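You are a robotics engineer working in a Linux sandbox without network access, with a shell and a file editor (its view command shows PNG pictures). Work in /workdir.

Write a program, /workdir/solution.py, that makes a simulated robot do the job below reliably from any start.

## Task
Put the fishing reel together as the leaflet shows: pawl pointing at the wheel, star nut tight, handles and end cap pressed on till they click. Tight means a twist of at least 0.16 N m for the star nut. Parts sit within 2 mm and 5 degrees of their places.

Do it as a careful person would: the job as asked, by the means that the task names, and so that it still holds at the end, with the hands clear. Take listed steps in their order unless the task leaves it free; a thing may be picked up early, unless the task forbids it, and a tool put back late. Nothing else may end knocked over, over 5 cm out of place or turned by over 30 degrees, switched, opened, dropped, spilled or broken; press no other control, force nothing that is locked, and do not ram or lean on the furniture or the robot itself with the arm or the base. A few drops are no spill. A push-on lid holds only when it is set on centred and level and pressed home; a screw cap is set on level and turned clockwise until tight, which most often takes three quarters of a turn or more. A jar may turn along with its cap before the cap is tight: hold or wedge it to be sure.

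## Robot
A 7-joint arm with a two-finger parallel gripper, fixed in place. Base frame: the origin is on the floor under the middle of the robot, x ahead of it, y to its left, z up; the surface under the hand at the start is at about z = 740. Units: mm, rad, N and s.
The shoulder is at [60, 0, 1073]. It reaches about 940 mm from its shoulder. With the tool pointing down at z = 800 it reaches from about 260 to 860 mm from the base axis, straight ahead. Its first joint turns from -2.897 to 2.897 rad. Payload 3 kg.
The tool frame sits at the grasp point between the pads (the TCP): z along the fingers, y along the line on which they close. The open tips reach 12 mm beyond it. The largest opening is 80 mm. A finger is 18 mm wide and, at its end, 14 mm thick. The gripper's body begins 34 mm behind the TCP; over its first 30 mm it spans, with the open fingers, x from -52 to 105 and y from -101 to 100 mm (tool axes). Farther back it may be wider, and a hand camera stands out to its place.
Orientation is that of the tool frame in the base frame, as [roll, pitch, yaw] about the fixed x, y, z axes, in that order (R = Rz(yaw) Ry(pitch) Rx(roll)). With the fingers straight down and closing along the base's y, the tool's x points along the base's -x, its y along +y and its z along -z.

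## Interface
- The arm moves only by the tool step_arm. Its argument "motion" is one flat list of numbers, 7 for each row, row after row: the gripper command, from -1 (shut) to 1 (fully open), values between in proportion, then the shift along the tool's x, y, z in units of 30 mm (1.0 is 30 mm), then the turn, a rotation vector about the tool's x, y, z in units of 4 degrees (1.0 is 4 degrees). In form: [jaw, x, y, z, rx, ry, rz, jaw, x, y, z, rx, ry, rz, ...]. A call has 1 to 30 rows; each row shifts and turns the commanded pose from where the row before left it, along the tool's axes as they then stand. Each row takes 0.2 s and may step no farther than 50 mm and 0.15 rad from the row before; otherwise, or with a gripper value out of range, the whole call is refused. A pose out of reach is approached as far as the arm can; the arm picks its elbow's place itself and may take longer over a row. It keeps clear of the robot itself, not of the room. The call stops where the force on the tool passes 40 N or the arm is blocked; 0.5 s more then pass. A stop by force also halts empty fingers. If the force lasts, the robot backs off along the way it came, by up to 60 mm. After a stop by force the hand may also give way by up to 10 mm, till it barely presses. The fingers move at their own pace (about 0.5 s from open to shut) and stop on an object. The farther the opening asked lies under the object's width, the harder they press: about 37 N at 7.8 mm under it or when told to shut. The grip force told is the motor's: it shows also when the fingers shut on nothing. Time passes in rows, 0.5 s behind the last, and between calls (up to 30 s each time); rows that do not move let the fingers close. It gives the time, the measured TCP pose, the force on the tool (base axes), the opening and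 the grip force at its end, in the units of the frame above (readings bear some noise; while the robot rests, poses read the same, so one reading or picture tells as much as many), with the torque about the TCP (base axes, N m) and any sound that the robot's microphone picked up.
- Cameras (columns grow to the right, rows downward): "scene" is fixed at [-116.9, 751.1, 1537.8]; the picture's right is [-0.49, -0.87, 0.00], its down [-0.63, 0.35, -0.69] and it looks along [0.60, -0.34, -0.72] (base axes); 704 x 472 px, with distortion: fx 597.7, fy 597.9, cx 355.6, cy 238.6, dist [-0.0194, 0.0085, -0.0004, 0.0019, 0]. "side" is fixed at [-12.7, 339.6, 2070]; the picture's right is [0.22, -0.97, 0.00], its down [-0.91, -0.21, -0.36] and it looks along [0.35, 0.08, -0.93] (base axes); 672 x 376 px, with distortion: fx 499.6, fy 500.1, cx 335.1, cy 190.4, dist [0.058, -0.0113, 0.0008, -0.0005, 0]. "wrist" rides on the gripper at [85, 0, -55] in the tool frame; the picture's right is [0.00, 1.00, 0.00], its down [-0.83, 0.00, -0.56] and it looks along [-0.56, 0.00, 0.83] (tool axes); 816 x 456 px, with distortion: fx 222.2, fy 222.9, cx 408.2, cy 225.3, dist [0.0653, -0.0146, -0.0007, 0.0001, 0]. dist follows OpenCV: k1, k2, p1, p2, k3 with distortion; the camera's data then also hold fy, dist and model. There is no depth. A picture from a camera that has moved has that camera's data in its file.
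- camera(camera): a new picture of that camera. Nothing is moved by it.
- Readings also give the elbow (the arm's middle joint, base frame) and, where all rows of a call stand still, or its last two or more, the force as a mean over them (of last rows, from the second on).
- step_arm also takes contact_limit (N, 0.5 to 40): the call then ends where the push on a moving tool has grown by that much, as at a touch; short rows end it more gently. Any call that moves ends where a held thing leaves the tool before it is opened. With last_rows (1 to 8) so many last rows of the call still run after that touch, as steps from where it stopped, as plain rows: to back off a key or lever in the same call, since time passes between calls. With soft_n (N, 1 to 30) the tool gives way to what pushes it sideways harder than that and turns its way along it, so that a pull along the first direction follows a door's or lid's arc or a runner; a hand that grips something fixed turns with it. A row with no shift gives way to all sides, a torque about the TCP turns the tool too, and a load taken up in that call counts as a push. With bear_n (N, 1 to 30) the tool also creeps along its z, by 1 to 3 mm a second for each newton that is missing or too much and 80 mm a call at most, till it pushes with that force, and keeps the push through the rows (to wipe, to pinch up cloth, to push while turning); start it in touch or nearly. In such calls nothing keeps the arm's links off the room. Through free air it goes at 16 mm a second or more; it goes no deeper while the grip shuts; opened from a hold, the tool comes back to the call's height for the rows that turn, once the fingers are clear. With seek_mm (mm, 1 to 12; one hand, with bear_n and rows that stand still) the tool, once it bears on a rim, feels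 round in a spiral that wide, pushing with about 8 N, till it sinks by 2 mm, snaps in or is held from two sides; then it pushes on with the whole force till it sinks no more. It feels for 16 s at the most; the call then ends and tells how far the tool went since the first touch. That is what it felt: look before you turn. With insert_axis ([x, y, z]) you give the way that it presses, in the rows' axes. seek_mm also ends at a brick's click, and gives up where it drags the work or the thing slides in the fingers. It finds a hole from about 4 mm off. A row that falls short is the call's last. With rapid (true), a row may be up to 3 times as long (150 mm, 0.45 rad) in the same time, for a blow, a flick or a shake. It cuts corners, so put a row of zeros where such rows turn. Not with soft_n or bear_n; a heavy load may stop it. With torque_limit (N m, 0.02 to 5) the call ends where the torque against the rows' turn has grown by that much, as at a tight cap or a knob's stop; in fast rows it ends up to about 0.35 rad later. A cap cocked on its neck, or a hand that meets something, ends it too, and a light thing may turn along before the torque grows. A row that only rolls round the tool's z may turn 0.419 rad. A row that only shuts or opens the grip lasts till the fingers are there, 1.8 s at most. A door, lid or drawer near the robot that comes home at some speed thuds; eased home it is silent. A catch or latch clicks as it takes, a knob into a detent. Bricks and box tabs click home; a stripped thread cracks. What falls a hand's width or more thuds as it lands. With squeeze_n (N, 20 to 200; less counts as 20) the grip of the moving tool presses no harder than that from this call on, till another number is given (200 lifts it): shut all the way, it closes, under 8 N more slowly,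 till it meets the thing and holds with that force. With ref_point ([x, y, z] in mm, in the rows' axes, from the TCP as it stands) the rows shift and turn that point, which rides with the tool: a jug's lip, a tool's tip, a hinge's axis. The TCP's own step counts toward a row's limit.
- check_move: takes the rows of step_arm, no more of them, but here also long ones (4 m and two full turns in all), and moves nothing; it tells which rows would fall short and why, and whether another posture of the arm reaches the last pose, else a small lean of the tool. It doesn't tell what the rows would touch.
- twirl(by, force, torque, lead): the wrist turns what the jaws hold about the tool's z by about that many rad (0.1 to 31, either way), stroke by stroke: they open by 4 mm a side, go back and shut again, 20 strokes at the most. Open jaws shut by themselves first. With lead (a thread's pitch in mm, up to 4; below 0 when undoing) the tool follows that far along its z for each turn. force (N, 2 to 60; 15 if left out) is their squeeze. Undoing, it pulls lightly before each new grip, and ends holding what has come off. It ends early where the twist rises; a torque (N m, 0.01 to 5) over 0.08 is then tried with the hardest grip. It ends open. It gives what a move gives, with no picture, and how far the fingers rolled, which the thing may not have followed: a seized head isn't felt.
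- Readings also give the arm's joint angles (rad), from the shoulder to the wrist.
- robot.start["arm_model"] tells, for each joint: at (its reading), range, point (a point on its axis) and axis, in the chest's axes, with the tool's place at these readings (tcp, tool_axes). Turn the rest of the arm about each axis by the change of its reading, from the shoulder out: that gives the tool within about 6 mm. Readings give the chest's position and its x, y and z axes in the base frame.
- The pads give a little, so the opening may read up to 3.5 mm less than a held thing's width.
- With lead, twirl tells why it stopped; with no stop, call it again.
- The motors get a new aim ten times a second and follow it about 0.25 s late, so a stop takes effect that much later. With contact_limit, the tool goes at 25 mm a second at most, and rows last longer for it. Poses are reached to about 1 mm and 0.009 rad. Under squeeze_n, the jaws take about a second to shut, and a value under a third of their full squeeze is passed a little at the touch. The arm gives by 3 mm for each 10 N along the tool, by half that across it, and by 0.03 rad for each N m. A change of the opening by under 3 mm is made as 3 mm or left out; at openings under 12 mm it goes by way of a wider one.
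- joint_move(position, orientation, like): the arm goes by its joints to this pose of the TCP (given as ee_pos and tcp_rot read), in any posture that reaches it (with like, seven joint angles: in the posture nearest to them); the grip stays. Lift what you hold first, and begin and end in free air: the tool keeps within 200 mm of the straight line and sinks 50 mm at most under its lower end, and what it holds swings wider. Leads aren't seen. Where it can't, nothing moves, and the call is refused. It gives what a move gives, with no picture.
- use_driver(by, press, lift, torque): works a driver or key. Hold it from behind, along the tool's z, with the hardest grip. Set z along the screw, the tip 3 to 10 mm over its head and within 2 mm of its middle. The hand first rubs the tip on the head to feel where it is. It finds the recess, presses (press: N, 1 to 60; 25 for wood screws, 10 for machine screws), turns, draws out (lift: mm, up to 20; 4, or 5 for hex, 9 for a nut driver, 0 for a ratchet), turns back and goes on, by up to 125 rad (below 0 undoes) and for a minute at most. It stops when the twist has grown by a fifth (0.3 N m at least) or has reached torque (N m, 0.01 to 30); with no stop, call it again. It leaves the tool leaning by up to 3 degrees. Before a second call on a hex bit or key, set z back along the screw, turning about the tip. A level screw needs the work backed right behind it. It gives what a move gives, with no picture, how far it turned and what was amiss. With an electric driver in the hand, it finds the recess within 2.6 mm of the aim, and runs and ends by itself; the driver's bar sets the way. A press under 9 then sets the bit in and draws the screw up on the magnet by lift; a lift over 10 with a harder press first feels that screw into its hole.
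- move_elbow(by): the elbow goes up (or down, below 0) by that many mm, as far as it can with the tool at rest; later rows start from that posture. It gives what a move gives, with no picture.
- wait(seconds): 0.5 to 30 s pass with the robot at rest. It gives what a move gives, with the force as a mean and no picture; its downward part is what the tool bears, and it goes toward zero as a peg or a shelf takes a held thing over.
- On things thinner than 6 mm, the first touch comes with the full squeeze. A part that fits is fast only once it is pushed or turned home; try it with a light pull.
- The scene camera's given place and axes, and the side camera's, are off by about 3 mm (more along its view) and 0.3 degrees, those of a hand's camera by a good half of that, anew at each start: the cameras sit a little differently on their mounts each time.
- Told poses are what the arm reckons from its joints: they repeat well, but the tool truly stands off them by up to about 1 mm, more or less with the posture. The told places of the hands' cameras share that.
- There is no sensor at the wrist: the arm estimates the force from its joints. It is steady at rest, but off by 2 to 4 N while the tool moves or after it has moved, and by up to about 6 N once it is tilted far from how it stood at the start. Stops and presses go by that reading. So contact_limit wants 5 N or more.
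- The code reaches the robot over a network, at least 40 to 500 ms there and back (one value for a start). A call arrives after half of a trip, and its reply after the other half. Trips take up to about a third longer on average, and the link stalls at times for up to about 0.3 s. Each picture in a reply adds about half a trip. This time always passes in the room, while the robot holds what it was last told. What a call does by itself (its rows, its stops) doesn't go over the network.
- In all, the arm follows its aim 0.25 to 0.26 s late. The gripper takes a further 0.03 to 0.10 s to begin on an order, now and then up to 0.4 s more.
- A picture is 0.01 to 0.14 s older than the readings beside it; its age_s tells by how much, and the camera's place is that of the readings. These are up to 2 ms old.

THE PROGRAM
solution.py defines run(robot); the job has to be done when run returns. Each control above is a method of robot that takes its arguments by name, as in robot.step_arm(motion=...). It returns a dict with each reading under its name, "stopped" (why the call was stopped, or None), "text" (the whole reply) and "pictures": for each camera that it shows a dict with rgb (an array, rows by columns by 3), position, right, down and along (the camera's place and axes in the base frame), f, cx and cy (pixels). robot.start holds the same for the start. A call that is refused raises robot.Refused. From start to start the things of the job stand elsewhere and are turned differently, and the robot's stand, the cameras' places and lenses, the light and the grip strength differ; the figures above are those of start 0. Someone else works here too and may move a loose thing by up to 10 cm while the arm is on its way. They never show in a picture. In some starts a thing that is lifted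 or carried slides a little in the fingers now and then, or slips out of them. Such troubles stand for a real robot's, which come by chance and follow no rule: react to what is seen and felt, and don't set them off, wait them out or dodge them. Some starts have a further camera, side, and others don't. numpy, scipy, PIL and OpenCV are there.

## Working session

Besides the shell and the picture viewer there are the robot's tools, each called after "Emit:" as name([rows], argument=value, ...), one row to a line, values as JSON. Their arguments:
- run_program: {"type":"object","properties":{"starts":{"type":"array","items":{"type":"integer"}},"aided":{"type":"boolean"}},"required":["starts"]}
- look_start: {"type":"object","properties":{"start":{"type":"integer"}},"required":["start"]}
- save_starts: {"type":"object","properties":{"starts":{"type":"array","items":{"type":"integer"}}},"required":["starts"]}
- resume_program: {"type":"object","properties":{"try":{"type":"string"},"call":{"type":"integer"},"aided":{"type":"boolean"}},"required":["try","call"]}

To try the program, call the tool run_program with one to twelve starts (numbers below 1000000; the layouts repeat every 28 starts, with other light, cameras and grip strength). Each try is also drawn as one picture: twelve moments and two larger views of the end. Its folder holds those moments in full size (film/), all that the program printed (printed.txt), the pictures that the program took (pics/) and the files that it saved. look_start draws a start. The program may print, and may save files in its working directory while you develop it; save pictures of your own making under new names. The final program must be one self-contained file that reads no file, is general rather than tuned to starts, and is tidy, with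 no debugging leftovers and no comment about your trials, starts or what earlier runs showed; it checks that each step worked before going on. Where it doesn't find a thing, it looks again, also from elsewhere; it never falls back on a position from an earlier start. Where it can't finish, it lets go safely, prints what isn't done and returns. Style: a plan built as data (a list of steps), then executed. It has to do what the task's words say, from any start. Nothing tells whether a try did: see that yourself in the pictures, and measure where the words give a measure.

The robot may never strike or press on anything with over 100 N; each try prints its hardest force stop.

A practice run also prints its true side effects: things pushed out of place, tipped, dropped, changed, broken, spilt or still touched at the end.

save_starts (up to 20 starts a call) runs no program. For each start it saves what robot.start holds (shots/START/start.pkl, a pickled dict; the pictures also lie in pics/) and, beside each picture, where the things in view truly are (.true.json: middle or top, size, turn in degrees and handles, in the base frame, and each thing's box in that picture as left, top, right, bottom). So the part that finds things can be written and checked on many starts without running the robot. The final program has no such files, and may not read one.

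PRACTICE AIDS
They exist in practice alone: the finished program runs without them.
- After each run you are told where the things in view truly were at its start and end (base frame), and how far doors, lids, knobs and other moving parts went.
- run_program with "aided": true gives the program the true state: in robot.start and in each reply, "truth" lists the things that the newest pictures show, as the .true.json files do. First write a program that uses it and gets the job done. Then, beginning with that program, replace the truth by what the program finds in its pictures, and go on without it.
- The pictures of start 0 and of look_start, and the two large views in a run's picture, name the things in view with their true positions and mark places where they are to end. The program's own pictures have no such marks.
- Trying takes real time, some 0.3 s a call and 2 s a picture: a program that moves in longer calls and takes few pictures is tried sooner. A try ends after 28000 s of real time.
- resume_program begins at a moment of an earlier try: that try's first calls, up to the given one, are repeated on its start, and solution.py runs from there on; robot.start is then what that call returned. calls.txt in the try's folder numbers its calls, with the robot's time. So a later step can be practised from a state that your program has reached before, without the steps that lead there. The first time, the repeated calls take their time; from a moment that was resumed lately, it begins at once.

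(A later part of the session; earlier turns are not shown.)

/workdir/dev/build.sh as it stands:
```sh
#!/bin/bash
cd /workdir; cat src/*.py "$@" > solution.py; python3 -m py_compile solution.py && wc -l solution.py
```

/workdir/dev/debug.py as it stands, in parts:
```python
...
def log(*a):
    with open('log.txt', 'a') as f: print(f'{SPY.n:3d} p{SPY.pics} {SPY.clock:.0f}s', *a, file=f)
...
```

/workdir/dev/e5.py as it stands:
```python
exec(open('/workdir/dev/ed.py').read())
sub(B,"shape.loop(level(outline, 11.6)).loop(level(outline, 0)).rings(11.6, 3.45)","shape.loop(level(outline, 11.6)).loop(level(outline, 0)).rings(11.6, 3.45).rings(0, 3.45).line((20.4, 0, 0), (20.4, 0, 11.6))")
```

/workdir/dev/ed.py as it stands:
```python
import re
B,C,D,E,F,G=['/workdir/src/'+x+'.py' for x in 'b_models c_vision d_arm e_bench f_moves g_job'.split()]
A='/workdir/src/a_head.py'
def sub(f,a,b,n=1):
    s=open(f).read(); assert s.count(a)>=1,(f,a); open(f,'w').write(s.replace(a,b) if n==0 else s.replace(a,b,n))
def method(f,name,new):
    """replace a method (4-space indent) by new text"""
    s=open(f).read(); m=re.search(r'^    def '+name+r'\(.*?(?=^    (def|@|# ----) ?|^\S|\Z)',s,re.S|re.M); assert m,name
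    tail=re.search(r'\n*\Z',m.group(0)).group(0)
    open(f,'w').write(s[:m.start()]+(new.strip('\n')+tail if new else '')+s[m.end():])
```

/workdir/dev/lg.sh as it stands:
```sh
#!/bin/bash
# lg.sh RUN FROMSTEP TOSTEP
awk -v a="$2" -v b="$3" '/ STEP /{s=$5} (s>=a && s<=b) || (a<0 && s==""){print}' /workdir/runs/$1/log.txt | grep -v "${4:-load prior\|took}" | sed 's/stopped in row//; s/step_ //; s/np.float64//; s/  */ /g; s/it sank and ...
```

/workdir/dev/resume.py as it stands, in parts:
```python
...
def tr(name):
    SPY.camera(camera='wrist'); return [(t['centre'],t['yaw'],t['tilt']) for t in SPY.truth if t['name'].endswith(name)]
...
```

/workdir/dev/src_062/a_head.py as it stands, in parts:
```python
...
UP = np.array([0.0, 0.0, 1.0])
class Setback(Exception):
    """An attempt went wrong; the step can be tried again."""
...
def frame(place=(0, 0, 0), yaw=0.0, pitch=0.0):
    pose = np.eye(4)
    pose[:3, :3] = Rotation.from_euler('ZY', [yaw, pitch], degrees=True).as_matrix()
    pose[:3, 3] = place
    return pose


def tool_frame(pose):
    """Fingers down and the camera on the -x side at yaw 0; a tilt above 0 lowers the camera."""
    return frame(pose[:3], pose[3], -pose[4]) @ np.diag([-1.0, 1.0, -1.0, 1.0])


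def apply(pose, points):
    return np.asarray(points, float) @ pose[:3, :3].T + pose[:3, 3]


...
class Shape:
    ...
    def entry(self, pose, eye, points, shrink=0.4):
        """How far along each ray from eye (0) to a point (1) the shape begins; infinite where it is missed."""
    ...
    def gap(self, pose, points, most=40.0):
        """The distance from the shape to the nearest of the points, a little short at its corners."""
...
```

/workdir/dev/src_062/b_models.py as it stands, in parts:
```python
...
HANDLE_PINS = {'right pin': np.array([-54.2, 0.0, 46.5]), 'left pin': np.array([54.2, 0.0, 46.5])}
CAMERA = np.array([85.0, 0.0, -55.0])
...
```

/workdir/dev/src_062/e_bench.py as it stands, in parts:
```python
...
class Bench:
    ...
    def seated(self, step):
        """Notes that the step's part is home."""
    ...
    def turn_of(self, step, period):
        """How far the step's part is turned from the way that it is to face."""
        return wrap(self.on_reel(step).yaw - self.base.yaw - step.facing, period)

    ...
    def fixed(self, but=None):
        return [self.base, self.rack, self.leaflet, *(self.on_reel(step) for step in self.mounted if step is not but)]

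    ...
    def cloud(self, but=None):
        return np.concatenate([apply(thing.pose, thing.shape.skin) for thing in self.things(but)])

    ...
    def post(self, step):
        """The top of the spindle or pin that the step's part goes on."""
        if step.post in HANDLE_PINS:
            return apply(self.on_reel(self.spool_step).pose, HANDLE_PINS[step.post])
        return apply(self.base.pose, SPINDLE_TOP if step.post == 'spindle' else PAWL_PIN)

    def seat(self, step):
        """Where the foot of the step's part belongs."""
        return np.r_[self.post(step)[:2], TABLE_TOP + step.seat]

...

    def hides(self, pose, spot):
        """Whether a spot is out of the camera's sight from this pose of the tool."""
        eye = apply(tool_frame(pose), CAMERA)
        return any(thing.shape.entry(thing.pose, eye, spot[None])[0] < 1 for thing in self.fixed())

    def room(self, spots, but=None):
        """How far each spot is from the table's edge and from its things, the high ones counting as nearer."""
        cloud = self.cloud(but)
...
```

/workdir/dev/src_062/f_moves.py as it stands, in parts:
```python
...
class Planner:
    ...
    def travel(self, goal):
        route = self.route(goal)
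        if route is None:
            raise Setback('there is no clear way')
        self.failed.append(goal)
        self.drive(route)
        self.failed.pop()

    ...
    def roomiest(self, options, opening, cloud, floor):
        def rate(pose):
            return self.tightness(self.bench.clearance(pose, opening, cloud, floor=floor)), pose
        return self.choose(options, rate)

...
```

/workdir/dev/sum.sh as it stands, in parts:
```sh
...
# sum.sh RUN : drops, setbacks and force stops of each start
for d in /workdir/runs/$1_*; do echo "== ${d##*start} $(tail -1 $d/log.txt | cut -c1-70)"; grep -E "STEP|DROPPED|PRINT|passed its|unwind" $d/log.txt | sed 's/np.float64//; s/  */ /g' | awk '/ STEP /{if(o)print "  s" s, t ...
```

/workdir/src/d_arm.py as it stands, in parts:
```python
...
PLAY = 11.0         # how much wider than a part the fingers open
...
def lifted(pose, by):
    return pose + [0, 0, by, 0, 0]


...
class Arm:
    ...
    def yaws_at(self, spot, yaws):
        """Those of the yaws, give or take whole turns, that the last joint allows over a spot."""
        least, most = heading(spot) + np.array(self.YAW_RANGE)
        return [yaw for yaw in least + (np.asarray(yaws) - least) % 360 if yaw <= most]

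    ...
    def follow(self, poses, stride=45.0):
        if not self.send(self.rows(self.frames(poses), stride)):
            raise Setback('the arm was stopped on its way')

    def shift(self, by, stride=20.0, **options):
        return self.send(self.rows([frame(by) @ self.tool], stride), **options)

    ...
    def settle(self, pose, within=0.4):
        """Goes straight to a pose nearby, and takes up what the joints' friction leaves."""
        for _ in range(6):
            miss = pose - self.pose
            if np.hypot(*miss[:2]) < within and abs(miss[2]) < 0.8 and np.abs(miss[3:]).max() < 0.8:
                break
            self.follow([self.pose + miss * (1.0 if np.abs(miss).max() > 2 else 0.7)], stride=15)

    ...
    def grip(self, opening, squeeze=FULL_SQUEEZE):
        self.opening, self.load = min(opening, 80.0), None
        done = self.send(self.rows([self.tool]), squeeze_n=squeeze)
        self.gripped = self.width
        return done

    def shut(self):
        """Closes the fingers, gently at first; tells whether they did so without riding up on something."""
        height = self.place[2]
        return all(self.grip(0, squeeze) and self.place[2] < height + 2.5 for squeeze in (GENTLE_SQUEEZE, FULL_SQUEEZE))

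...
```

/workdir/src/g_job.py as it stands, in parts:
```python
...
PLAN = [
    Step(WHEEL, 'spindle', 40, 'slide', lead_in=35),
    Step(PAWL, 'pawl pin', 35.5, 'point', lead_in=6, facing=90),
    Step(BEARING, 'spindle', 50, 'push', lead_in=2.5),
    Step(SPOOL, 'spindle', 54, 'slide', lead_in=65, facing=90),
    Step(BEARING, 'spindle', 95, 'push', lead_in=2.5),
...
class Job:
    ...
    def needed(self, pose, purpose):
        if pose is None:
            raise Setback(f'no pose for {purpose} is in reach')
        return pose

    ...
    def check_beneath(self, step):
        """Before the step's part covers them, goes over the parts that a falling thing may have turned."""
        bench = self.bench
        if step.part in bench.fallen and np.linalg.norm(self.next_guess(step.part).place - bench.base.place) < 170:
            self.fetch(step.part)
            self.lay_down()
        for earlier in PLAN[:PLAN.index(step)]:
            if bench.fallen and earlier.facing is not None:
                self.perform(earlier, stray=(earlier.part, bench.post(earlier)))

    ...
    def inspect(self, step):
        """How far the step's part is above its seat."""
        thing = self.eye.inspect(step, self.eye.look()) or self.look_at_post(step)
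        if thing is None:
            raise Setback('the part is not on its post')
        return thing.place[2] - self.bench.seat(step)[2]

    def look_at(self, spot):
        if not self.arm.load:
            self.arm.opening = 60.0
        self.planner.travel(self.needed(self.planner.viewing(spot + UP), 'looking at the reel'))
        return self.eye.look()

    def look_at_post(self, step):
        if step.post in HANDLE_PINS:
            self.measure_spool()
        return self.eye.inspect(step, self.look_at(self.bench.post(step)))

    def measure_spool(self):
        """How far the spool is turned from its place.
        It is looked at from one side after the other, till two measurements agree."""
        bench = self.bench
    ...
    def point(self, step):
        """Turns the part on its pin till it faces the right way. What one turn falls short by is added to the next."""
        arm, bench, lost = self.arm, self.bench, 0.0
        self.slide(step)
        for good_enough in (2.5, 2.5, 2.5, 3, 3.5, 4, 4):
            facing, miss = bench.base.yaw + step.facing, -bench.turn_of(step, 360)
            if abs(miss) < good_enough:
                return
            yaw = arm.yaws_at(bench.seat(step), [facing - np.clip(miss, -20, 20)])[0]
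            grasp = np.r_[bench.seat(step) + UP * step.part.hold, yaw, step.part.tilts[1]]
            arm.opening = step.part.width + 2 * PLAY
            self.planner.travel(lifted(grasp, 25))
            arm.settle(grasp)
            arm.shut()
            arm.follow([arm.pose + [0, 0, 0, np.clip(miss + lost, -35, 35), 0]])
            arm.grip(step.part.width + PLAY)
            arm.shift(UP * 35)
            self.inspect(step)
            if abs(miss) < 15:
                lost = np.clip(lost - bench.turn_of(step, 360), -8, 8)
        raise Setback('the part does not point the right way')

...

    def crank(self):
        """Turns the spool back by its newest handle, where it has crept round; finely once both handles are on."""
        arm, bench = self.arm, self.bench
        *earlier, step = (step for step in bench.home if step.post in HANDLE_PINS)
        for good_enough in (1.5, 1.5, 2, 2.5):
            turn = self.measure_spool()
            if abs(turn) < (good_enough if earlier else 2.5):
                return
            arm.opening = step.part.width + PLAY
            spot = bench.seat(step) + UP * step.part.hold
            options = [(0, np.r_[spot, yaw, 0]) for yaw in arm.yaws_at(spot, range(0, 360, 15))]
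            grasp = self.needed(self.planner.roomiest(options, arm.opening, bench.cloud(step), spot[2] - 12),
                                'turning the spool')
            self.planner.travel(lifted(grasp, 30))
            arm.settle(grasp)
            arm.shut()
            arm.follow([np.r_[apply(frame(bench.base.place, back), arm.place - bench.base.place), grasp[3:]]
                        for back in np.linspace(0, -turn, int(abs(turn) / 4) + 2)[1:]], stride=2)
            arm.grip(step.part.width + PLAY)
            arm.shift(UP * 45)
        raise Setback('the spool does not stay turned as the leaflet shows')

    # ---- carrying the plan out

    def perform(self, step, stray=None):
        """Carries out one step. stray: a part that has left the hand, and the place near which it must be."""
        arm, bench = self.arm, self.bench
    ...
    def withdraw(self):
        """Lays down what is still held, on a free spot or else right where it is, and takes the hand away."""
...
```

```bash
cd /workdir && cp -r src dev/src_075 && python3 - <<'EOF'
exec(open('dev/ed.py').read())
method(E,'hides','''
    def hides(self, pose, spot):
        """Whether a spot is out of the camera's sight from this pose of the tool, behind a thing that it is not in."""
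        eye = apply(tool_frame(pose), CAMERA)
        return any(thing.shape.entry(thing.pose, eye, spot[None])[0] < 1 and thing.shape.gap(thing.pose, spot[None]) > 0
                   for thing in self.fixed())
''')
method(G,'look_at_post','''
    def look_at_post(self, step):
        """The step's part as it sits on its post; None if it is not seen there from one side or from another."""
        if step.post in HANDLE_PINS:
            self.measure_spool()
        sightings = (self.eye.inspect(step, self.look_at(self.bench.post(step))) for _ in range(2))
        return next(filter(None, sightings), None)
''')
sub(G,'''        for earlier in PLAN[:PLAN.index(step)]:
            if bench.fallen and earlier.facing is not None:
''','''        for index, earlier in enumerate(PLAN[:PLAN.index(step)]):
            if earlier.facing is not None and any(later.part in bench.fallen for later in PLAN[index + 1:]):
''')
sub(G,'''        """Turns the part on its pin till it faces the right way. What one turn falls short by is added to the next."""''',
'''        """Turns the part on its pin till it faces the right way. What the turns fall short by is allowed for."""''')
sub(G,"lost = np.clip(lost - bench.turn_of(step, 360), -8, 8)","lost = np.clip(lost - bench.turn_of(step, 360) / 2, -8, 8)")
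method(G,'crank','''
    def crank(self):
        """Turns the spool back by its newest handle, where it has crept round; finely once both handles are on.
        What one turn falls short by is added to the next."""
        arm, bench, lost = self.arm, self.bench, 0.0
        *earlier, step = (step for step in bench.home if step.post in HANDLE_PINS)
        miss = -self.measure_spool()
        for good_enough in (1.5, 1.5, 1.5, 2, 2.5):
            if abs(miss) < (good_enough if earlier else 2.5):
                return
            arm.opening = step.part.width + PLAY
            spot = bench.seat(step) + UP * step.part.hold
            options = [(0, np.r_[spot, yaw, 0]) for yaw in arm.yaws_at(spot, range(0, 360, 15))]
            grasp = self.needed(self.planner.roomiest(options, arm.opening, bench.cloud(step), spot[2] - 12),
                                'turning the spool')
            self.planner.travel(lifted(grasp, 30))
            arm.settle(grasp)
            arm.shut()
            arm.follow([np.r_[apply(frame(bench.base.place, turn), arm.place - bench.base.place), grasp[3:]]
                        for turn in np.linspace(0, miss + lost, int(abs(miss) / 4) + 2)[1:]], stride=2)
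            arm.grip(step.part.width + PLAY)
            arm.shift(UP * 45)
            miss = -self.measure_spool()
            lost = np.clip(lost + miss, -3, 3)
        raise Setback('the spool does not stay turned as the leaflet shows')
''')
EOF
awk 'length>120{print FILENAME": "FNR}' src/*.py
cat > dev/exp.py <<'EOF'
def experiment(j):
    j.bench.seated(PLAN[10])
    j.crank()
    log('END', j.measure_spool(), tr('spool'), j.bench.base.yaw)
    j.withdraw()
EOF
python3 dev/resume.py 075_start234 67 dev/exp.py; W=150 dev/lg.sh 075_start234 8 10 | grep -E "STEP|spool|PRINT" | tail -30
```

```text
call 441
298 p43 612s STEP 8 handle on the right pin
314 p45 635s spool [0.8 0.5] [90.0] []
345 p50 672s spool [0.5 0.4] [91.0] []
345 p50 672s STEP 9 handle on the left pin
360 p52 697s spool [0.8 0.7] [88.9] []
363 p53 700s spool [0.8 0.5] [90.8] []
366 p54 704s spool [0.8 0.7] [88.9] []
369 p55 708s spool [0.8 0.4] [89.7] []
402 p60 748s spool [0.7 0.8] [91.6] []
405 p61 752s spool [0.8 0.7] [91.5] []
405 p61 752s STEP 10 end cap on the spindle
441 p67 800s spool [0.8 0.7] [91.6] []
455 p68 820s spool [0.8 0.8] [91.6] []
469 p69 839s spool [0.8 0.8] [92.4] []
487 p70 860s spool [0.8 0.8] [92.6] []
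496 p70 872s PRINT end cap on the spindle: the spool does not stay turned as the leaflet shows
511 p74 888s spool [0.8 0.7] [92.7] []
528 p75 911s spool [0.8 0.8] [92.2] []
543 p76 930s spool [0.8 0.8] [92.9] []
558 p77 950s spool [0.8 0.8] [91.6] []
560 p77 955s PRINT The reel is put together.
```

Emit:
resume_program(try="runs/075_start234", call=441, aided=true)

```text
start 234: the program ran to its end; ended at 851 s after 40 calls; force stops 0; side effects: none; picture: runs/077_start234/film.png
truly, at the start (base frame, mm): toothed click wheel middle [311.0, 676.0, 745.0], turned 19.0 degrees; ball bearing middle [318.0, 799.0, 759.0], turned -45.0 degrees; wooden spool middle [709.0, 411.0, 763.0], turned 17.0 degrees; ball bearing middle [389.0, 728.0, 759.0], turned -45.0 degrees; leather drag washer middle [357.0, 765.0, 757.0], turned -42.0 degrees; black drag collar middle [253.0, 749.0, 744.0], turned 61.0 degrees; red pawl middle [319.0, 611.0, 746.0], turned 44.0 degrees; star nut middle [229.0, 625.0, 746.0], turned 27.0 degrees; brass end cap middle [573.0, 478.0, 749.0], turned -123.0 degrees; cream handle middle [496.0, 359.0, 751.0], turned 140.0 degrees; cream handle middle [552.0, 274.0, 751.0], turned -158.0 degrees
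truly, at the end (base frame, mm): ball bearing middle [481.0, 580.0, 838.0], turned -53.0 degrees; wooden spool middle [481.0, 580.0, 817.0], turned -45.0 degrees; leather drag washer middle [481.0, 580.0, 844.0], turned -53.0 degrees; black drag collar middle [481.0, 580.0, 851.0], turned 40.0 degrees; star nut middle [481.0, 580.0, 863.0], turned -10.0 degrees; brass end cap middle [481.0, 580.0, 880.0], turned 167.0 degrees; cream handle middle [443.0, 619.0, 840.0], turned 176.0 degrees; cream handle middle [519.0, 542.0, 840.0], turned -81.0 degrees
clock 851.2 real 44 cpu 3
```

```bash
cd /workdir && grep -E "spool|PRINT|END" runs/077_start234/log.txt | sed 's/np.float64//' | cut -c1-170; diff -r dev/src_075 src | head -90
```

```text
  3 p1 804s   spool [0.8 0.8] [91.5] [91]
 18 p2 822s   spool [0.8 0.8] [92.5] [93]
 32 p3 839s   spool [0.8 0.8] [89.7] [90]
 35 p4 843s   spool [0.8 0.7] [89.7] [90]
 38 p5 847s   spool [0.8 0.8] [89.6] [90]
 39 p6 847s END -0.3728055937222621 [([481.0, 580.0, 817.0], -45.0, 0)] 44.90677950507625
diff -r dev/src_075/e_bench.py src/e_bench.py
133c133
<         """Whether a spot is out of the camera's sight from this pose of the tool."""
---
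>         """Whether a spot is out of the camera's sight from this pose of the tool, behind a thing that it is not in."""
135c135,136
<         return any(thing.shape.entry(thing.pose, eye, spot[None])[0] < 1 for thing in self.fixed())
---
>         return any(thing.shape.entry(thing.pose, eye, spot[None])[0] < 1 and thing.shape.gap(thing.pose, spot[None]) > 0
>                    for thing in self.fixed())
diff -r dev/src_075/g_job.py src/g_job.py
285,286c285,286
<         for earlier in PLAN[:PLAN.index(step)]:
<             if bench.fallen and earlier.facing is not None:
---
>         for index, earlier in enumerate(PLAN[:PLAN.index(step)]):
>             if earlier.facing is not None and any(later.part in bench.fallen for later in PLAN[index + 1:]):
376a377
>         """The step's part as it sits on its post; None if it is not seen there from one side or from another."""
379c380,381
<         return self.eye.inspect(step, self.look_at(self.bench.post(step)))
---
>         sightings = (self.eye.inspect(step, self.look_at(self.bench.post(step))) for _ in range(2))
>         return next(filter(None, sightings), None)
429c431
<         """Turns the part on its pin till it faces the right way. What one turn falls short by is added to the next."""
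---
>         """Turns the part on its pin till it faces the right way. What the turns fall short by is allowed for."""
447c449
<                 lost = np.clip(lost - bench.turn_of(step, 360), -8, 8)
---
>                 lost = np.clip(lost - bench.turn_of(step, 360) / 2, -8, 8)
478,479c480,482
<         """Turns the spool back by its newest handle, where it has crept round; finely once both handles are on."""
<         arm, bench = self.arm, self.bench
---
>         """Turns the spool back by its newest handle, where it has crept round; finely once both handles are on.
>         What one turn falls short by is added to the next."""
>         arm, bench, lost = self.arm, self.bench, 0.0
481,483c484,486
<         for good_enough in (1.5, 1.5, 2, 2.5):
<             turn = self.measure_spool()
<             if abs(turn) < (good_enough if earlier else 2.5):
---
>         miss = -self.measure_spool()
>         for good_enough in (1.5, 1.5, 1.5, 2, 2.5):
>             if abs(miss) < (good_enough if earlier else 2.5):
493,494c496,497
<             arm.follow([np.r_[apply(frame(bench.base.place, back), arm.place - bench.base.place), grasp[3:]]
<                         for back in np.linspace(0, -turn, int(abs(turn) / 4) + 2)[1:]], stride=2)
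---
>             arm.follow([np.r_[apply(frame(bench.base.place, turn), arm.place - bench.base.place), grasp[3:]]
>                         for turn in np.linspace(0, miss + lost, int(abs(miss) / 4) + 2)[1:]], stride=2)
496a500,501
>             miss = -self.measure_spool()
>             lost = np.clip(lost + miss, -3, 3)
```

```bash
cd /workdir && dev/build.sh && cp solution.py dev/solution_078.py && cp -r src dev/src_078 && grep -nE "open\(|pickle|truth|import " solution.py; python3 -m pyflakes solution.py 2>&1 | head; awk 'length>120{print FNR}' solution.py
```

```text
2000 solution.py
7:import contextlib
8:import functools
9:import itertools
10:from dataclasses import dataclass
12:import cv2
13:import numpy as np
14:from scipy.ndimage import maximum_filter
15:from scipy.spatial import ConvexHull
16:from scipy.spatial.transform import Rotation
python3.13: No module named pyflakes
```

Emit:
run_program(starts=[239,240,241,242,243,244,245,246,247,248,249,250])

```text
start 239: the program ran to its end; ended at 833 s after 442 calls; force stops 1, the hardest at 40 N; side effects: none; picture: runs/078_start239/film.png
truly, at the start (base frame, mm): toothed click wheel middle [670.0, 74.0, 745.0], turned 36.0 degrees; ball bearing middle [740.0, 190.0, 759.0], turned -90.0 degrees; wooden spool middle [823.0, -419.0, 763.0], turned 44.0 degrees; ball bearing middle [740.0, 90.0, 759.0], turned -90.0 degrees; leather drag washer middle [740.0, 140.0, 757.0], turned -90.0 degrees; black drag collar middle [557.0, -75.0, 744.0], turned -69.0 degrees; red pawl middle [585.0, 70.0, 746.0], turned 90.0 degrees; star nut middle [475.0, 154.0, 746.0], turned 102.0 degrees; brass end cap middle [539.0, -172.0, 749.0], turned 95.0 degrees; cream handle middle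 [475.0, -125.0, 751.0], turned 177.0 degrees; cream handle middle [619.0, -373.0, 751.0], turned -50.0 degrees
truly, at the end (base frame, mm): toothed click wheel middle [700.0, -80.0, 785.0], turned 30.0 degrees; ball bearing middle [700.0, -80.0, 838.0], turned -90.0 degrees; wooden spool middle [700.0, -80.0, 818.0], turned -91.0 degrees; ball bearing middle [700.0, -80.0, 794.0], turned -120.0 degrees; leather drag washer middle [700.0, -79.0, 844.0], turned -90.0 degrees; black drag collar middle [700.0, -80.0, 851.0], turned -71.0 degrees; red pawl middle [700.0, -115.0, 782.0], turned -90.0 degrees; star nut middle [700.0, -80.0, 862.0], turned 110.0 degrees; brass end cap middle [700.0, -80.0, 880.0], turned 100.0 degrees; cream handle middle [699.0, -134.0, 840.0], turned -146.0 degrees; cream handle middle [701.0, -26.0, 839.0], turned 143.0 degrees
The reel is put together.

start 240: the program ran to its end; ended at 967 s after 455 calls; force stops 0; side effects: none; picture: runs/078_start240/film.png
truly, at the start (base frame, mm): toothed click wheel middle [392.0, 452.0, 745.0], turned 148.0 degrees; ball bearing middle [429.0, 688.0, 758.0], turned -46.0 degrees; wooden spool middle [781.0, 274.0, 763.0], turned 63.0 degrees; ball bearing middle [495.0, 622.0, 759.0], turned -45.0 degrees; leather drag washer middle [463.0, 660.0, 757.0], turned -46.0 degrees; black drag collar middle [385.0, 598.0, 744.0], turned -163.0 degrees; red pawl middle [475.0, 425.0, 746.0], turned 114.0 degrees; star nut middle [295.0, 429.0, 746.0], turned 59.0 degrees; brass end cap middle [646.0, 240.0, 749.0], turned -43.0 degrees; cream handle middle [666.0, 180.0, 751.0], turned -59.0 degrees; cream handle middle [547.0, 152.0, 751.0], turned 107.0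 degrees
truly, at the end (base frame, mm): toothed click wheel middle [587.0, 473.0, 785.0], turned 128.0 degrees; ball bearing middle [587.0, 474.0, 839.0], turned -143.0 degrees; wooden spool middle [587.0, 474.0, 817.0], turned 135.0 degrees; ball bearing middle [587.0, 474.0, 794.0], turned -69.0 degrees; leather drag washer middle [586.0, 474.0, 845.0], turned -66.0 degrees; black drag collar middle [587.0, 474.0, 851.0], turned -168.0 degrees; red pawl middle [611.0, 449.0, 782.0], turned -46.0 degrees; star nut middle [587.0, 474.0, 863.0], turned 40.0 degrees; brass end cap middle [587.0, 474.0, 880.0], turned -27.0 degrees; cream handle middle [549.0, 512.0, 840.0], turned 162.0 degrees; cream handle middle [625.0, 435.0, 840.0], turned -69.0 degrees
The reel is put together.

start 241: the program ran to its end; ended at 754 s after 427 calls; force stops 0; side effects: none; picture: runs/078_start241/film.png
truly, at the start (base frame, mm): toothed click wheel middle [565.0, 138.0, 745.0], turned 146.0 degrees; ball bearing middle [690.0, 290.0, 759.0], turned -90.0 degrees; wooden spool middle [396.0, -61.0, 763.0], turned -169.0 degrees; ball bearing middle [690.0, 190.0, 759.0], turned -90.0 degrees; leather drag washer middle [695.0, 246.0, 756.0], turned -86.0 degrees; black drag collar middle [521.0, 50.0, 744.0], turned 30.0 degrees; red pawl middle [486.0, 184.0, 746.0], turned -114.0 degrees; star nut middle [384.0, 94.0, 746.0], turned 7.0 degrees; brass end cap middle [527.0, -2.0, 749.0], turned 179.0 degrees; cream handle middle [631.0, -133.0, 751.0], turned 44.0 degrees; cream handle middle [702.0, -270.0, 751.0], turned -136.0 degrees
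truly, at the end (base frame, mm): toothed click wheel middle [650.0, 20.0, 785.0], turned 65.0 degrees; ball bearing middle [650.0, 20.0, 794.0], turned -111.0 degrees; wooden spool middle [651.0, 20.0, 817.0], turned -89.0 degrees; ball bearing middle [650.0, 20.0, 839.0], turned -111.0 degrees; leather drag washer middle [650.0, 20.0, 845.0], turned -166.0 degrees; black drag collar middle [650.0, 21.0, 851.0], turned 29.0 degrees; red pawl middle [650.0, -15.0, 782.0], turned -90.0 degrees; star nut middle [650.0, 20.0, 863.0], turned 1.0 degrees; brass end cap middle [650.0, 20.0, 880.0], turned -173.0 degrees; cream handle middle [652.0, -34.0, 840.0], turned -100.0 degrees; cream handle middle [650.0, 74.0, 840.0], turned 121.0 degrees
The reel is put together.

start 242: the program ran to its end; ended at 718 s after 405 calls; force stops 0; side effects: none; picture: runs/078_start242/film.png
truly, at the start (base frame, mm): toothed click wheel middle [514.0, 133.0, 745.0], turned 12.0 degrees; ball bearing middle [690.0, 240.0, 759.0], turned -90.0 degrees; wooden spool middle [610.0, -228.0, 763.0], turned -175.0 degrees; ball bearing middle [690.0, 140.0, 759.0], turned -90.0 degrees; leather drag washer middle [696.0, 191.0, 757.0], turned -84.0 degrees; black drag collar middle [520.0, 324.0, 744.0], turned 118.0 degrees; red pawl middle [514.0, 58.0, 746.0], turned 125.0 degrees; star nut middle [594.0, 253.0, 746.0], turned -118.0 degrees; brass end cap middle [486.0, -20.0, 749.0], turned -88.0 degrees; cream handle middle [470.0, -185.0, 751.0], turned 175.0 degrees; cream handle middle [487.0, -317.0, 751.0], turned -40.0 degrees
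truly, at the end (base frame, mm): toothed click wheel middle [650.0, -30.0, 785.0], turned 14.0 degrees; ball bearing middle [650.0, -30.0, 838.0], turned -134.0 degrees; wooden spool middle [650.0, -31.0, 818.0], turned -90.0 degrees; ball bearing middle [650.0, -30.0, 794.0], turned -90.0 degrees; leather drag washer middle [650.0, -30.0, 844.0], turned -100.0 degrees; black drag collar middle [650.0, -30.0, 851.0], turned 89.0 degrees; red pawl middle [650.0, -64.0, 782.0], turned -90.0 degrees; star nut middle [650.0, -30.0, 863.0], turned -119.0 degrees; brass end cap middle [650.0, -30.0, 880.0], turned -81.0 degrees; cream handle middle [650.0, 24.0, 839.0], turned 120.0 degrees; cream handle middle [651.0, -84.0, 840.0], turned -118.0 degrees
The reel is put together.

start 243: the program ran to its end; ended at 774 s after 428 calls; force stops 0; side effects: none; picture: runs/078_start243/film.png
truly, at the start (base frame, mm): toothed click wheel middle [423.0, 573.0, 745.0], turned -63.0 degrees; ball bearing middle [389.0, 728.0, 759.0], turned -45.0 degrees; wooden spool middle [720.0, 357.0, 763.0], turned -28.0 degrees; ball bearing middle [460.0, 658.0, 759.0], turned -45.0 degrees; leather drag washer middle [424.0, 693.0, 757.0], turned -45.0 degrees; black drag collar middle [257.0, 464.0, 744.0], turned -160.0 degrees; red pawl middle [369.0, 451.0, 746.0], turned 70.0 degrees; star nut middle [329.0, 594.0, 746.0], turned -75.0 degrees; brass end cap middle [432.0, 257.0, 749.0], turned -142.0 degrees; cream handle middle [612.0, 235.0, 751.0], turned -72.0 degrees; cream handle middle [635.0, 162.0, 751.0], turned -68.0 degrees
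truly, at the end (base frame, mm): toothed click wheel middle [551.0, 509.0, 785.0], turned -103.0 degrees; ball bearing middle [552.0, 509.0, 794.0], turned -57.0 degrees; wooden spool middle [552.0, 509.0, 818.0], turned -45.0 degrees; ball bearing middle [552.0, 510.0, 839.0], turned -71.0 degrees; leather drag washer middle [551.0, 509.0, 845.0], turned -56.0 degrees; black drag collar middle [551.0, 509.0, 851.0], turned -171.0 degrees; red pawl middle [576.0, 485.0, 782.0], turned -44.0 degrees; star nut middle [552.0, 509.0, 863.0], turned -79.0 degrees; brass end cap middle [552.0, 509.0, 880.0], turned -129.0 degrees; cream handle middle [514.0, 547.0, 840.0], turned 171.0 degrees; cream handle middle [590.0, 471.0, 840.0], turned -71.0 degrees
The reel is put together.

start 244: the program ran to its end; ended at 1005 s after 471 calls; force stops 0; side effects: none; picture: runs/078_start244/film.png
truly, at the start (base frame, mm): toothed click wheel middle [329.0, 514.0, 745.0], turned 25.0 degrees; ball bearing middle [389.0, 728.0, 759.0], turned -45.0 degrees; wooden spool middle [727.0, 417.0, 763.0], turned 48.0 degrees; ball bearing middle [460.0, 658.0, 759.0], turned -45.0 degrees; leather drag washer middle [424.0, 693.0, 757.0], turned -45.0 degrees; black drag collar middle [489.0, 708.0, 744.0], turned -26.0 degrees; red pawl middle [358.0, 420.0, 746.0], turned -59.0 degrees; star nut middle [175.0, 629.0, 746.0], turned 175.0 degrees; brass end cap middle [427.0, 370.0, 749.0], turned -158.0 degrees; cream handle middle [537.0, 342.0, 751.0], turned -161.0 degrees; cream handle middle [575.0, 271.0, 751.0], turned -68.0 degrees
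truly, at the end (base frame, mm): toothed click wheel middle [552.0, 509.0, 785.0], turned 15.0 degrees; ball bearing middle [551.0, 509.0, 839.0], turned -56.0 degrees; wooden spool middle [552.0, 509.0, 818.0], turned 135.0 degrees; ball bearing middle [552.0, 509.0, 794.0], turned -71.0 degrees; leather drag washer middle [551.0, 510.0, 845.0], turned -55.0 degrees; black drag collar middle [551.0, 509.0, 851.0], turned -32.0 degrees; red pawl middle [576.0, 484.0, 782.0], turned -44.0 degrees; star nut middle [552.0, 509.0, 862.0], turned 170.0 degrees; brass end cap middle [552.0, 509.0, 880.0], turned -149.0 degrees; cream handle middle [590.0, 471.0, 840.0], turned -103.0 degrees; cream handle middle [514.0, 547.0, 840.0], turned 157.0 degrees
bearing on the spindle: the bearing slipped out of the fingers
The reel is put together.

start 245: the program ran to its end; ended at 1607 s after 731 calls; force stops 4, the hardest at 51 N; side effects: none; picture: runs/078_start245/film.png
truly, at the start (base frame, mm): toothed click wheel middle [296.0, 583.0, 745.0], turned 164.0 degrees; ball bearing middle [318.0, 799.0, 759.0], turned -45.0 degrees; wooden spool middle [710.0, 396.0, 763.0], turned -35.0 degrees; ball bearing middle [389.0, 728.0, 759.0], turned -45.0 degrees; leather drag washer middle [356.0, 767.0, 757.0], turned -51.0 degrees; black drag collar middle [276.0, 670.0, 744.0], turned -125.0 degrees; red pawl middle [265.0, 489.0, 746.0], turned -180.0 degrees; star nut middle [127.0, 790.0, 746.0], turned 104.0 degrees; brass end cap middle [464.0, 428.0, 749.0], turned 130.0 degrees; cream handle middle [481.0, 364.0, 751.0], turned 50.0 degrees; cream handle middle [630.0, 269.0, 751.0], turned -70.0 degrees
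truly, at the end (base frame, mm): toothed click wheel middle [481.0, 579.0, 785.0], turned 134.0 degrees; ball bearing middle [366.0, 860.0, 753.0], turned 130.0 degrees; wooden spool middle [482.0, 580.0, 818.0], turned -45.0 degrees; ball bearing middle [481.0, 580.0, 794.0], turned -55.0 degrees; leather drag washer middle [356.0, 767.0, 757.0], turned -51.0 degrees; black drag collar middle [276.0, 670.0, 744.0], turned -125.0 degrees; red pawl middle [506.0, 555.0, 782.0], turned -45.0 degrees; star nut middle [127.0, 790.0, 746.0], turned 104.0 degrees; brass end cap middle [464.0, 428.0, 749.0], turned 130.0 degrees; cream handle middle [506.0, 252.0, 751.0], turned -97.0 degrees; cream handle middle [634.0, 270.0, 751.0], turned 11.0 degrees
bearing on the spindle: the bearing slipped out of the fingers
bearing on the spindle: the bearing is out of reach
bearing on the spindle: the arm was stopped on its way
bearing on the spindle: no bearing could be taken
bearing on the spindle: the fingers did not close on the bearing
bearing on the spindle: the fingers did not close on the bearing
bearing on the spindle: the arm was stopped on its way
bearing on the spindle: the fingers did not close on the bearing
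Stopped: Setback('gave up after 8 attempts')
Not done: bearing on the spindle, washer on the spindle, collar on the spindle, star nut on the spindle, handle on the right pin, handle on the left pin, end cap on the spindle

start 246: the program ran to its end; ended at 761 s after 419 calls; force stops 0; side effects: none; picture: runs/078_start246/film.png
truly, at the start (base frame, mm): toothed click wheel middle [533.0, 104.0, 745.0], turned -62.0 degrees; ball bearing middle [690.0, 240.0, 759.0], turned -90.0 degrees; wooden spool middle [771.0, -357.0, 763.0], turned 96.0 degrees; ball bearing middle [690.0, 148.0, 758.0], turned -94.0 degrees; leather drag washer middle [698.0, 195.0, 757.0], turned -100.0 degrees; black drag collar middle [445.0, 194.0, 744.0], turned -69.0 degrees; red pawl middle [607.0, 161.0, 746.0], turned 133.0 degrees; star nut middle [494.0, 262.0, 746.0], turned -111.0 degrees; brass end cap middle [457.0, -165.0, 749.0], turned 65.0 degrees; cream handle middle [557.0, -157.0, 751.0], turned -81.0 degrees; cream handle middle [428.0, -243.0, 751.0], turned 175.0 degrees
truly, at the end (base frame, mm): toothed click wheel middle [650.0, -30.0, 785.0], turned -122.0 degrees; ball bearing middle [650.0, -30.0, 794.0], turned -120.0 degrees; wooden spool middle [650.0, -31.0, 818.0], turned 90.0 degrees; ball bearing middle [650.0, -30.0, 839.0], turned 167.0 degrees; leather drag washer middle [650.0, -29.0, 844.0], turned 172.0 degrees; black drag collar middle [650.0, -30.0, 851.0], turned -85.0 degrees; red pawl middle [650.0, -64.0, 782.0], turned -91.0 degrees; star nut middle [650.0, -30.0, 863.0], turned -121.0 degrees; brass end cap middle [650.0, -30.0, 880.0], turned 70.0 degrees; cream handle middle [650.0, 24.0,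 839.0], turned 99.0 degrees; cream handle middle [650.0, -84.0, 840.0], turned -120.0 degrees; reel leaflet middle [868.0, -35.0, 873.0], turned -94.0 degrees
The reel is put together.

start 247: the program ran to its end; ended at 945 s after 446 calls; force stops 0; side effects: none; picture: runs/078_start247/film.png
truly, at the start (base frame, mm): toothed click wheel middle [792.0, 26.0, 745.0], turned -129.0 degrees; ball bearing middle [740.0, 190.0, 759.0], turned -90.0 degrees; wooden spool middle [698.0, -315.0, 763.0], turned -63.0 degrees; ball bearing middle [740.0, 90.0, 759.0], turned -90.0 degrees; leather drag washer middle [740.0, 140.0, 757.0], turned -90.0 degrees; black drag collar middle [571.0, -102.0, 744.0], turned 75.0 degrees; red pawl middle [604.0, 94.0, 746.0], turned 111.0 degrees; star nut middle [643.0, 194.0, 746.0], turned 24.0 degrees; brass end cap middle [561.0, -262.0, 749.0], turned -123.0 degrees; cream handle middle [499.0, -288.0, 751.0], turned 7.0 degrees; cream handle middle [556.0, -443.0, 751.0], turned 12.0 degrees
truly, at the end (base frame, mm): toothed click wheel middle [700.0, -80.0, 785.0], turned 0.0 degrees; ball bearing middle [701.0, -80.0, 839.0], turned -121.0 degrees; wooden spool middle [700.0, -80.0, 817.0], turned -91.0 degrees; ball bearing middle [700.0, -80.0, 794.0], turned -104.0 degrees; leather drag washer middle [700.0, -79.0, 845.0], turned -91.0 degrees; black drag collar middle [700.0, -80.0, 851.0], turned 59.0 degrees; red pawl middle [699.0, -114.0, 782.0], turned -88.0 degrees; star nut middle [700.0, -80.0, 862.0], turned 0.0 degrees; brass end cap middle [700.0, -80.0, 880.0], turned -118.0 degrees; cream handle middle [701.0, -26.0, 840.0], turned 142.0 degrees; cream handle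 middle [700.0, -134.0, 840.0], turned -96.0 degrees
The reel is put together.

start 248: the program ran to its end; ended at 826 s after 393 calls; force stops 0; side effects: none; picture: runs/078_start248/film.png
truly, at the start (base frame, mm): toothed click wheel middle [530.0, -358.0, 745.0], turned -96.0 degrees; ball bearing middle [658.0, -318.0, 759.0], turned -135.0 degrees; wooden spool middle [299.0, -682.0, 763.0], turned -9.0 degrees; ball bearing middle [587.0, -389.0, 759.0], turned -135.0 degrees; leather drag washer middle [631.0, -366.0, 757.0], turned -138.0 degrees; black drag collar middle [284.0, -325.0, 744.0], turned -141.0 degrees; red pawl middle [400.0, -317.0, 746.0], turned 118.0 degrees; star nut middle [520.0, -198.0, 746.0], turned -71.0 degrees; brass end cap middle [203.0, -364.0, 749.0], turned 126.0 degrees; cream handle middle [154.0, -448.0, 751.0], turned 96.0 degrees; cream handle middle [110.0, -581.0, 751.0], turned -11.0 degrees
truly, at the end (base frame, mm): toothed click wheel middle [439.0, -481.0, 785.0], turned -105.0 degrees; ball bearing middle [439.0, -481.0, 839.0], turned -162.0 degrees; wooden spool middle [438.0, -481.0, 818.0], turned 44.0 degrees; ball bearing middle [439.0, -481.0, 794.0], turned -145.0 degrees; leather drag washer middle [439.0, -480.0, 845.0], turned -149.0 degrees; black drag collar middle [439.0, -480.0, 851.0], turned -148.0 degrees; red pawl middle [414.0, -505.0, 782.0], turned -136.0 degrees; star nut middle [439.0, -481.0, 863.0], turned -100.0 degrees; brass end cap middle [439.0, -481.0, 880.0], turned 136.0 degrees; cream handle middle [400.0, -519.0, 840.0], turned -172.0 degrees; cream handle middle [477.0, -443.0, 839.0], turned 57.0 degrees
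The reel is put together.

start 249: the program ran to its end; ended at 833 s after 441 calls; force stops 1, the hardest at 40 N; side effects: none; picture: runs/078_start249/film.png
truly, at the start (base frame, mm): toothed click wheel middle [611.0, 124.0, 745.0], turned -95.0 degrees; ball bearing middle [690.0, 240.0, 759.0], turned -90.0 degrees; wooden spool middle [698.0, -227.0, 763.0], turned -175.0 degrees; ball bearing middle [690.0, 140.0, 759.0], turned -90.0 degrees; leather drag washer middle [690.0, 190.0, 757.0], turned -90.0 degrees; black drag collar middle [650.0, 341.0, 744.0], turned 88.0 degrees; red pawl middle [490.0, -15.0, 746.0], turned -68.0 degrees; star nut middle [369.0, 224.0, 746.0], turned -47.0 degrees; brass end cap middle [476.0, -138.0, 749.0], turned 139.0 degrees; cream handle middle [403.0, -134.0, 751.0], turned -40.0 degrees; cream handle middle [427.0, -275.0, 751.0], turned -170.0 degrees
truly, at the end (base frame, mm): toothed click wheel middle [650.0, -30.0, 785.0], turned -124.0 degrees; ball bearing middle [651.0, -30.0, 839.0], turned -121.0 degrees; wooden spool middle [650.0, -30.0, 818.0], turned -90.0 degrees; ball bearing middle [650.0, -30.0, 794.0], turned -105.0 degrees; leather drag washer middle [650.0, -29.0, 844.0], turned -104.0 degrees; black drag collar middle [650.0, -30.0, 851.0], turned 74.0 degrees; red pawl middle [650.0, -64.0, 782.0], turned -90.0 degrees; star nut middle [650.0, -30.0, 862.0], turned -60.0 degrees; brass end cap middle [650.0, -30.0, 880.0], turned 144.0 degrees; cream handle middle [650.0, 24.0, 840.0], turned 121.0 degrees; cream handle middle [650.0, -84.0, 840.0], turned 164.0 degrees
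spool on the spindle: the spool slipped out of the fingers
The reel is put together.

start 250: the program ran to its end; ended at 766 s after 405 calls; force stops 0; side effects: none; picture: runs/078_start250/film.png
truly, at the start (base frame, mm): toothed click wheel middle [465.0, 531.0, 745.0], turned -79.0 degrees; ball bearing middle [424.0, 693.0, 759.0], turned -45.0 degrees; wooden spool middle [816.0, 270.0, 763.0], turned -15.0 degrees; ball bearing middle [495.0, 622.0, 759.0], turned -45.0 degrees; leather drag washer middle [462.0, 669.0, 756.0], turned -46.0 degrees; black drag collar middle [396.0, 477.0, 744.0], turned -149.0 degrees; red pawl middle [245.0, 519.0, 746.0], turned -137.0 degrees; star nut middle [339.0, 563.0, 746.0], turned -14.0 degrees; brass end cap middle [608.0, 267.0, 749.0], turned -26.0 degrees; cream handle middle [667.0, 340.0, 751.0], turned 132.0 degrees; cream handle middle [597.0, 128.0, 751.0], turned 138.0 degrees
truly, at the end (base frame, mm): toothed click wheel middle [587.0, 474.0, 785.0], turned -163.0 degrees; ball bearing middle [587.0, 473.0, 838.0], turned -35.0 degrees; wooden spool middle [587.0, 473.0, 818.0], turned -46.0 degrees; ball bearing middle [587.0, 473.0, 794.0], turned -67.0 degrees; leather drag washer middle [587.0, 474.0, 844.0], turned -139.0 degrees; black drag collar middle [587.0, 474.0, 851.0], turned -154.0 degrees; red pawl middle [611.0, 449.0, 782.0], turned -44.0 degrees; star nut middle [587.0, 474.0, 863.0], turned -20.0 degrees; brass end cap middle [587.0, 474.0, 880.0], turned -26.0 degrees; cream handle middle [550.0, 512.0, 840.0], turned 162.0 degrees; cream handle middle [625.0, 434.0, 840.0], turned -83.0 degrees
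The reel is put together.
```

View /workdir/runs/078_start245/film.png

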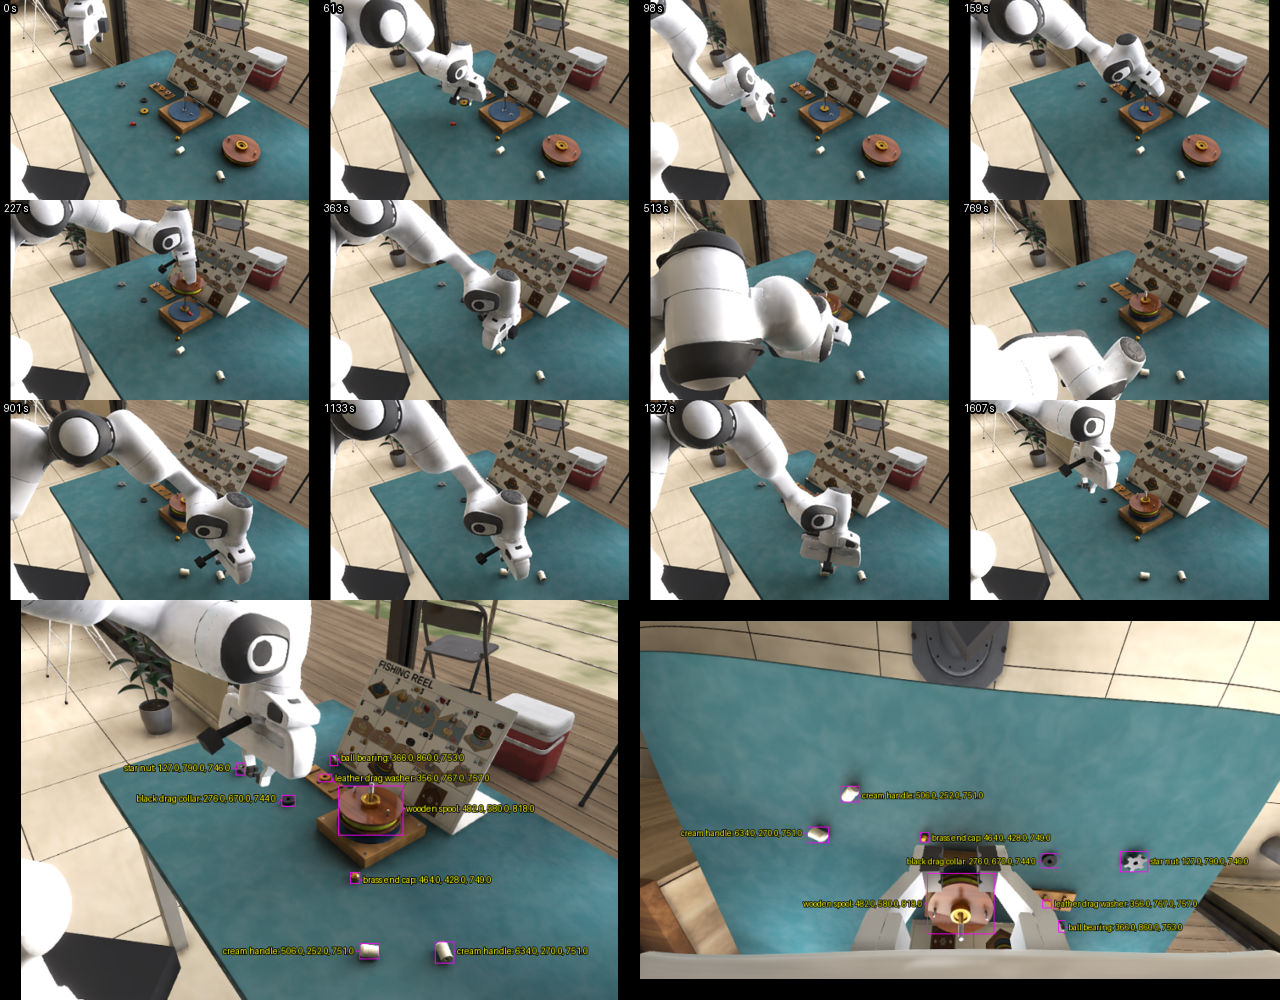

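```bash
cd /workdir/runs/078_start245 && ls; ls pics | wc -l; head -5 calls.txt | cut -c1-250; wc -l calls.txt
```

```text
calls.txt
film
film.png
pics
printed.txt
solution.py
306
1 0.8 s step_arm
2 1.1 s camera
3 1.5 s check_move
4 4.0 s step_arm
5 4.3 s camera
731 calls.txt
```

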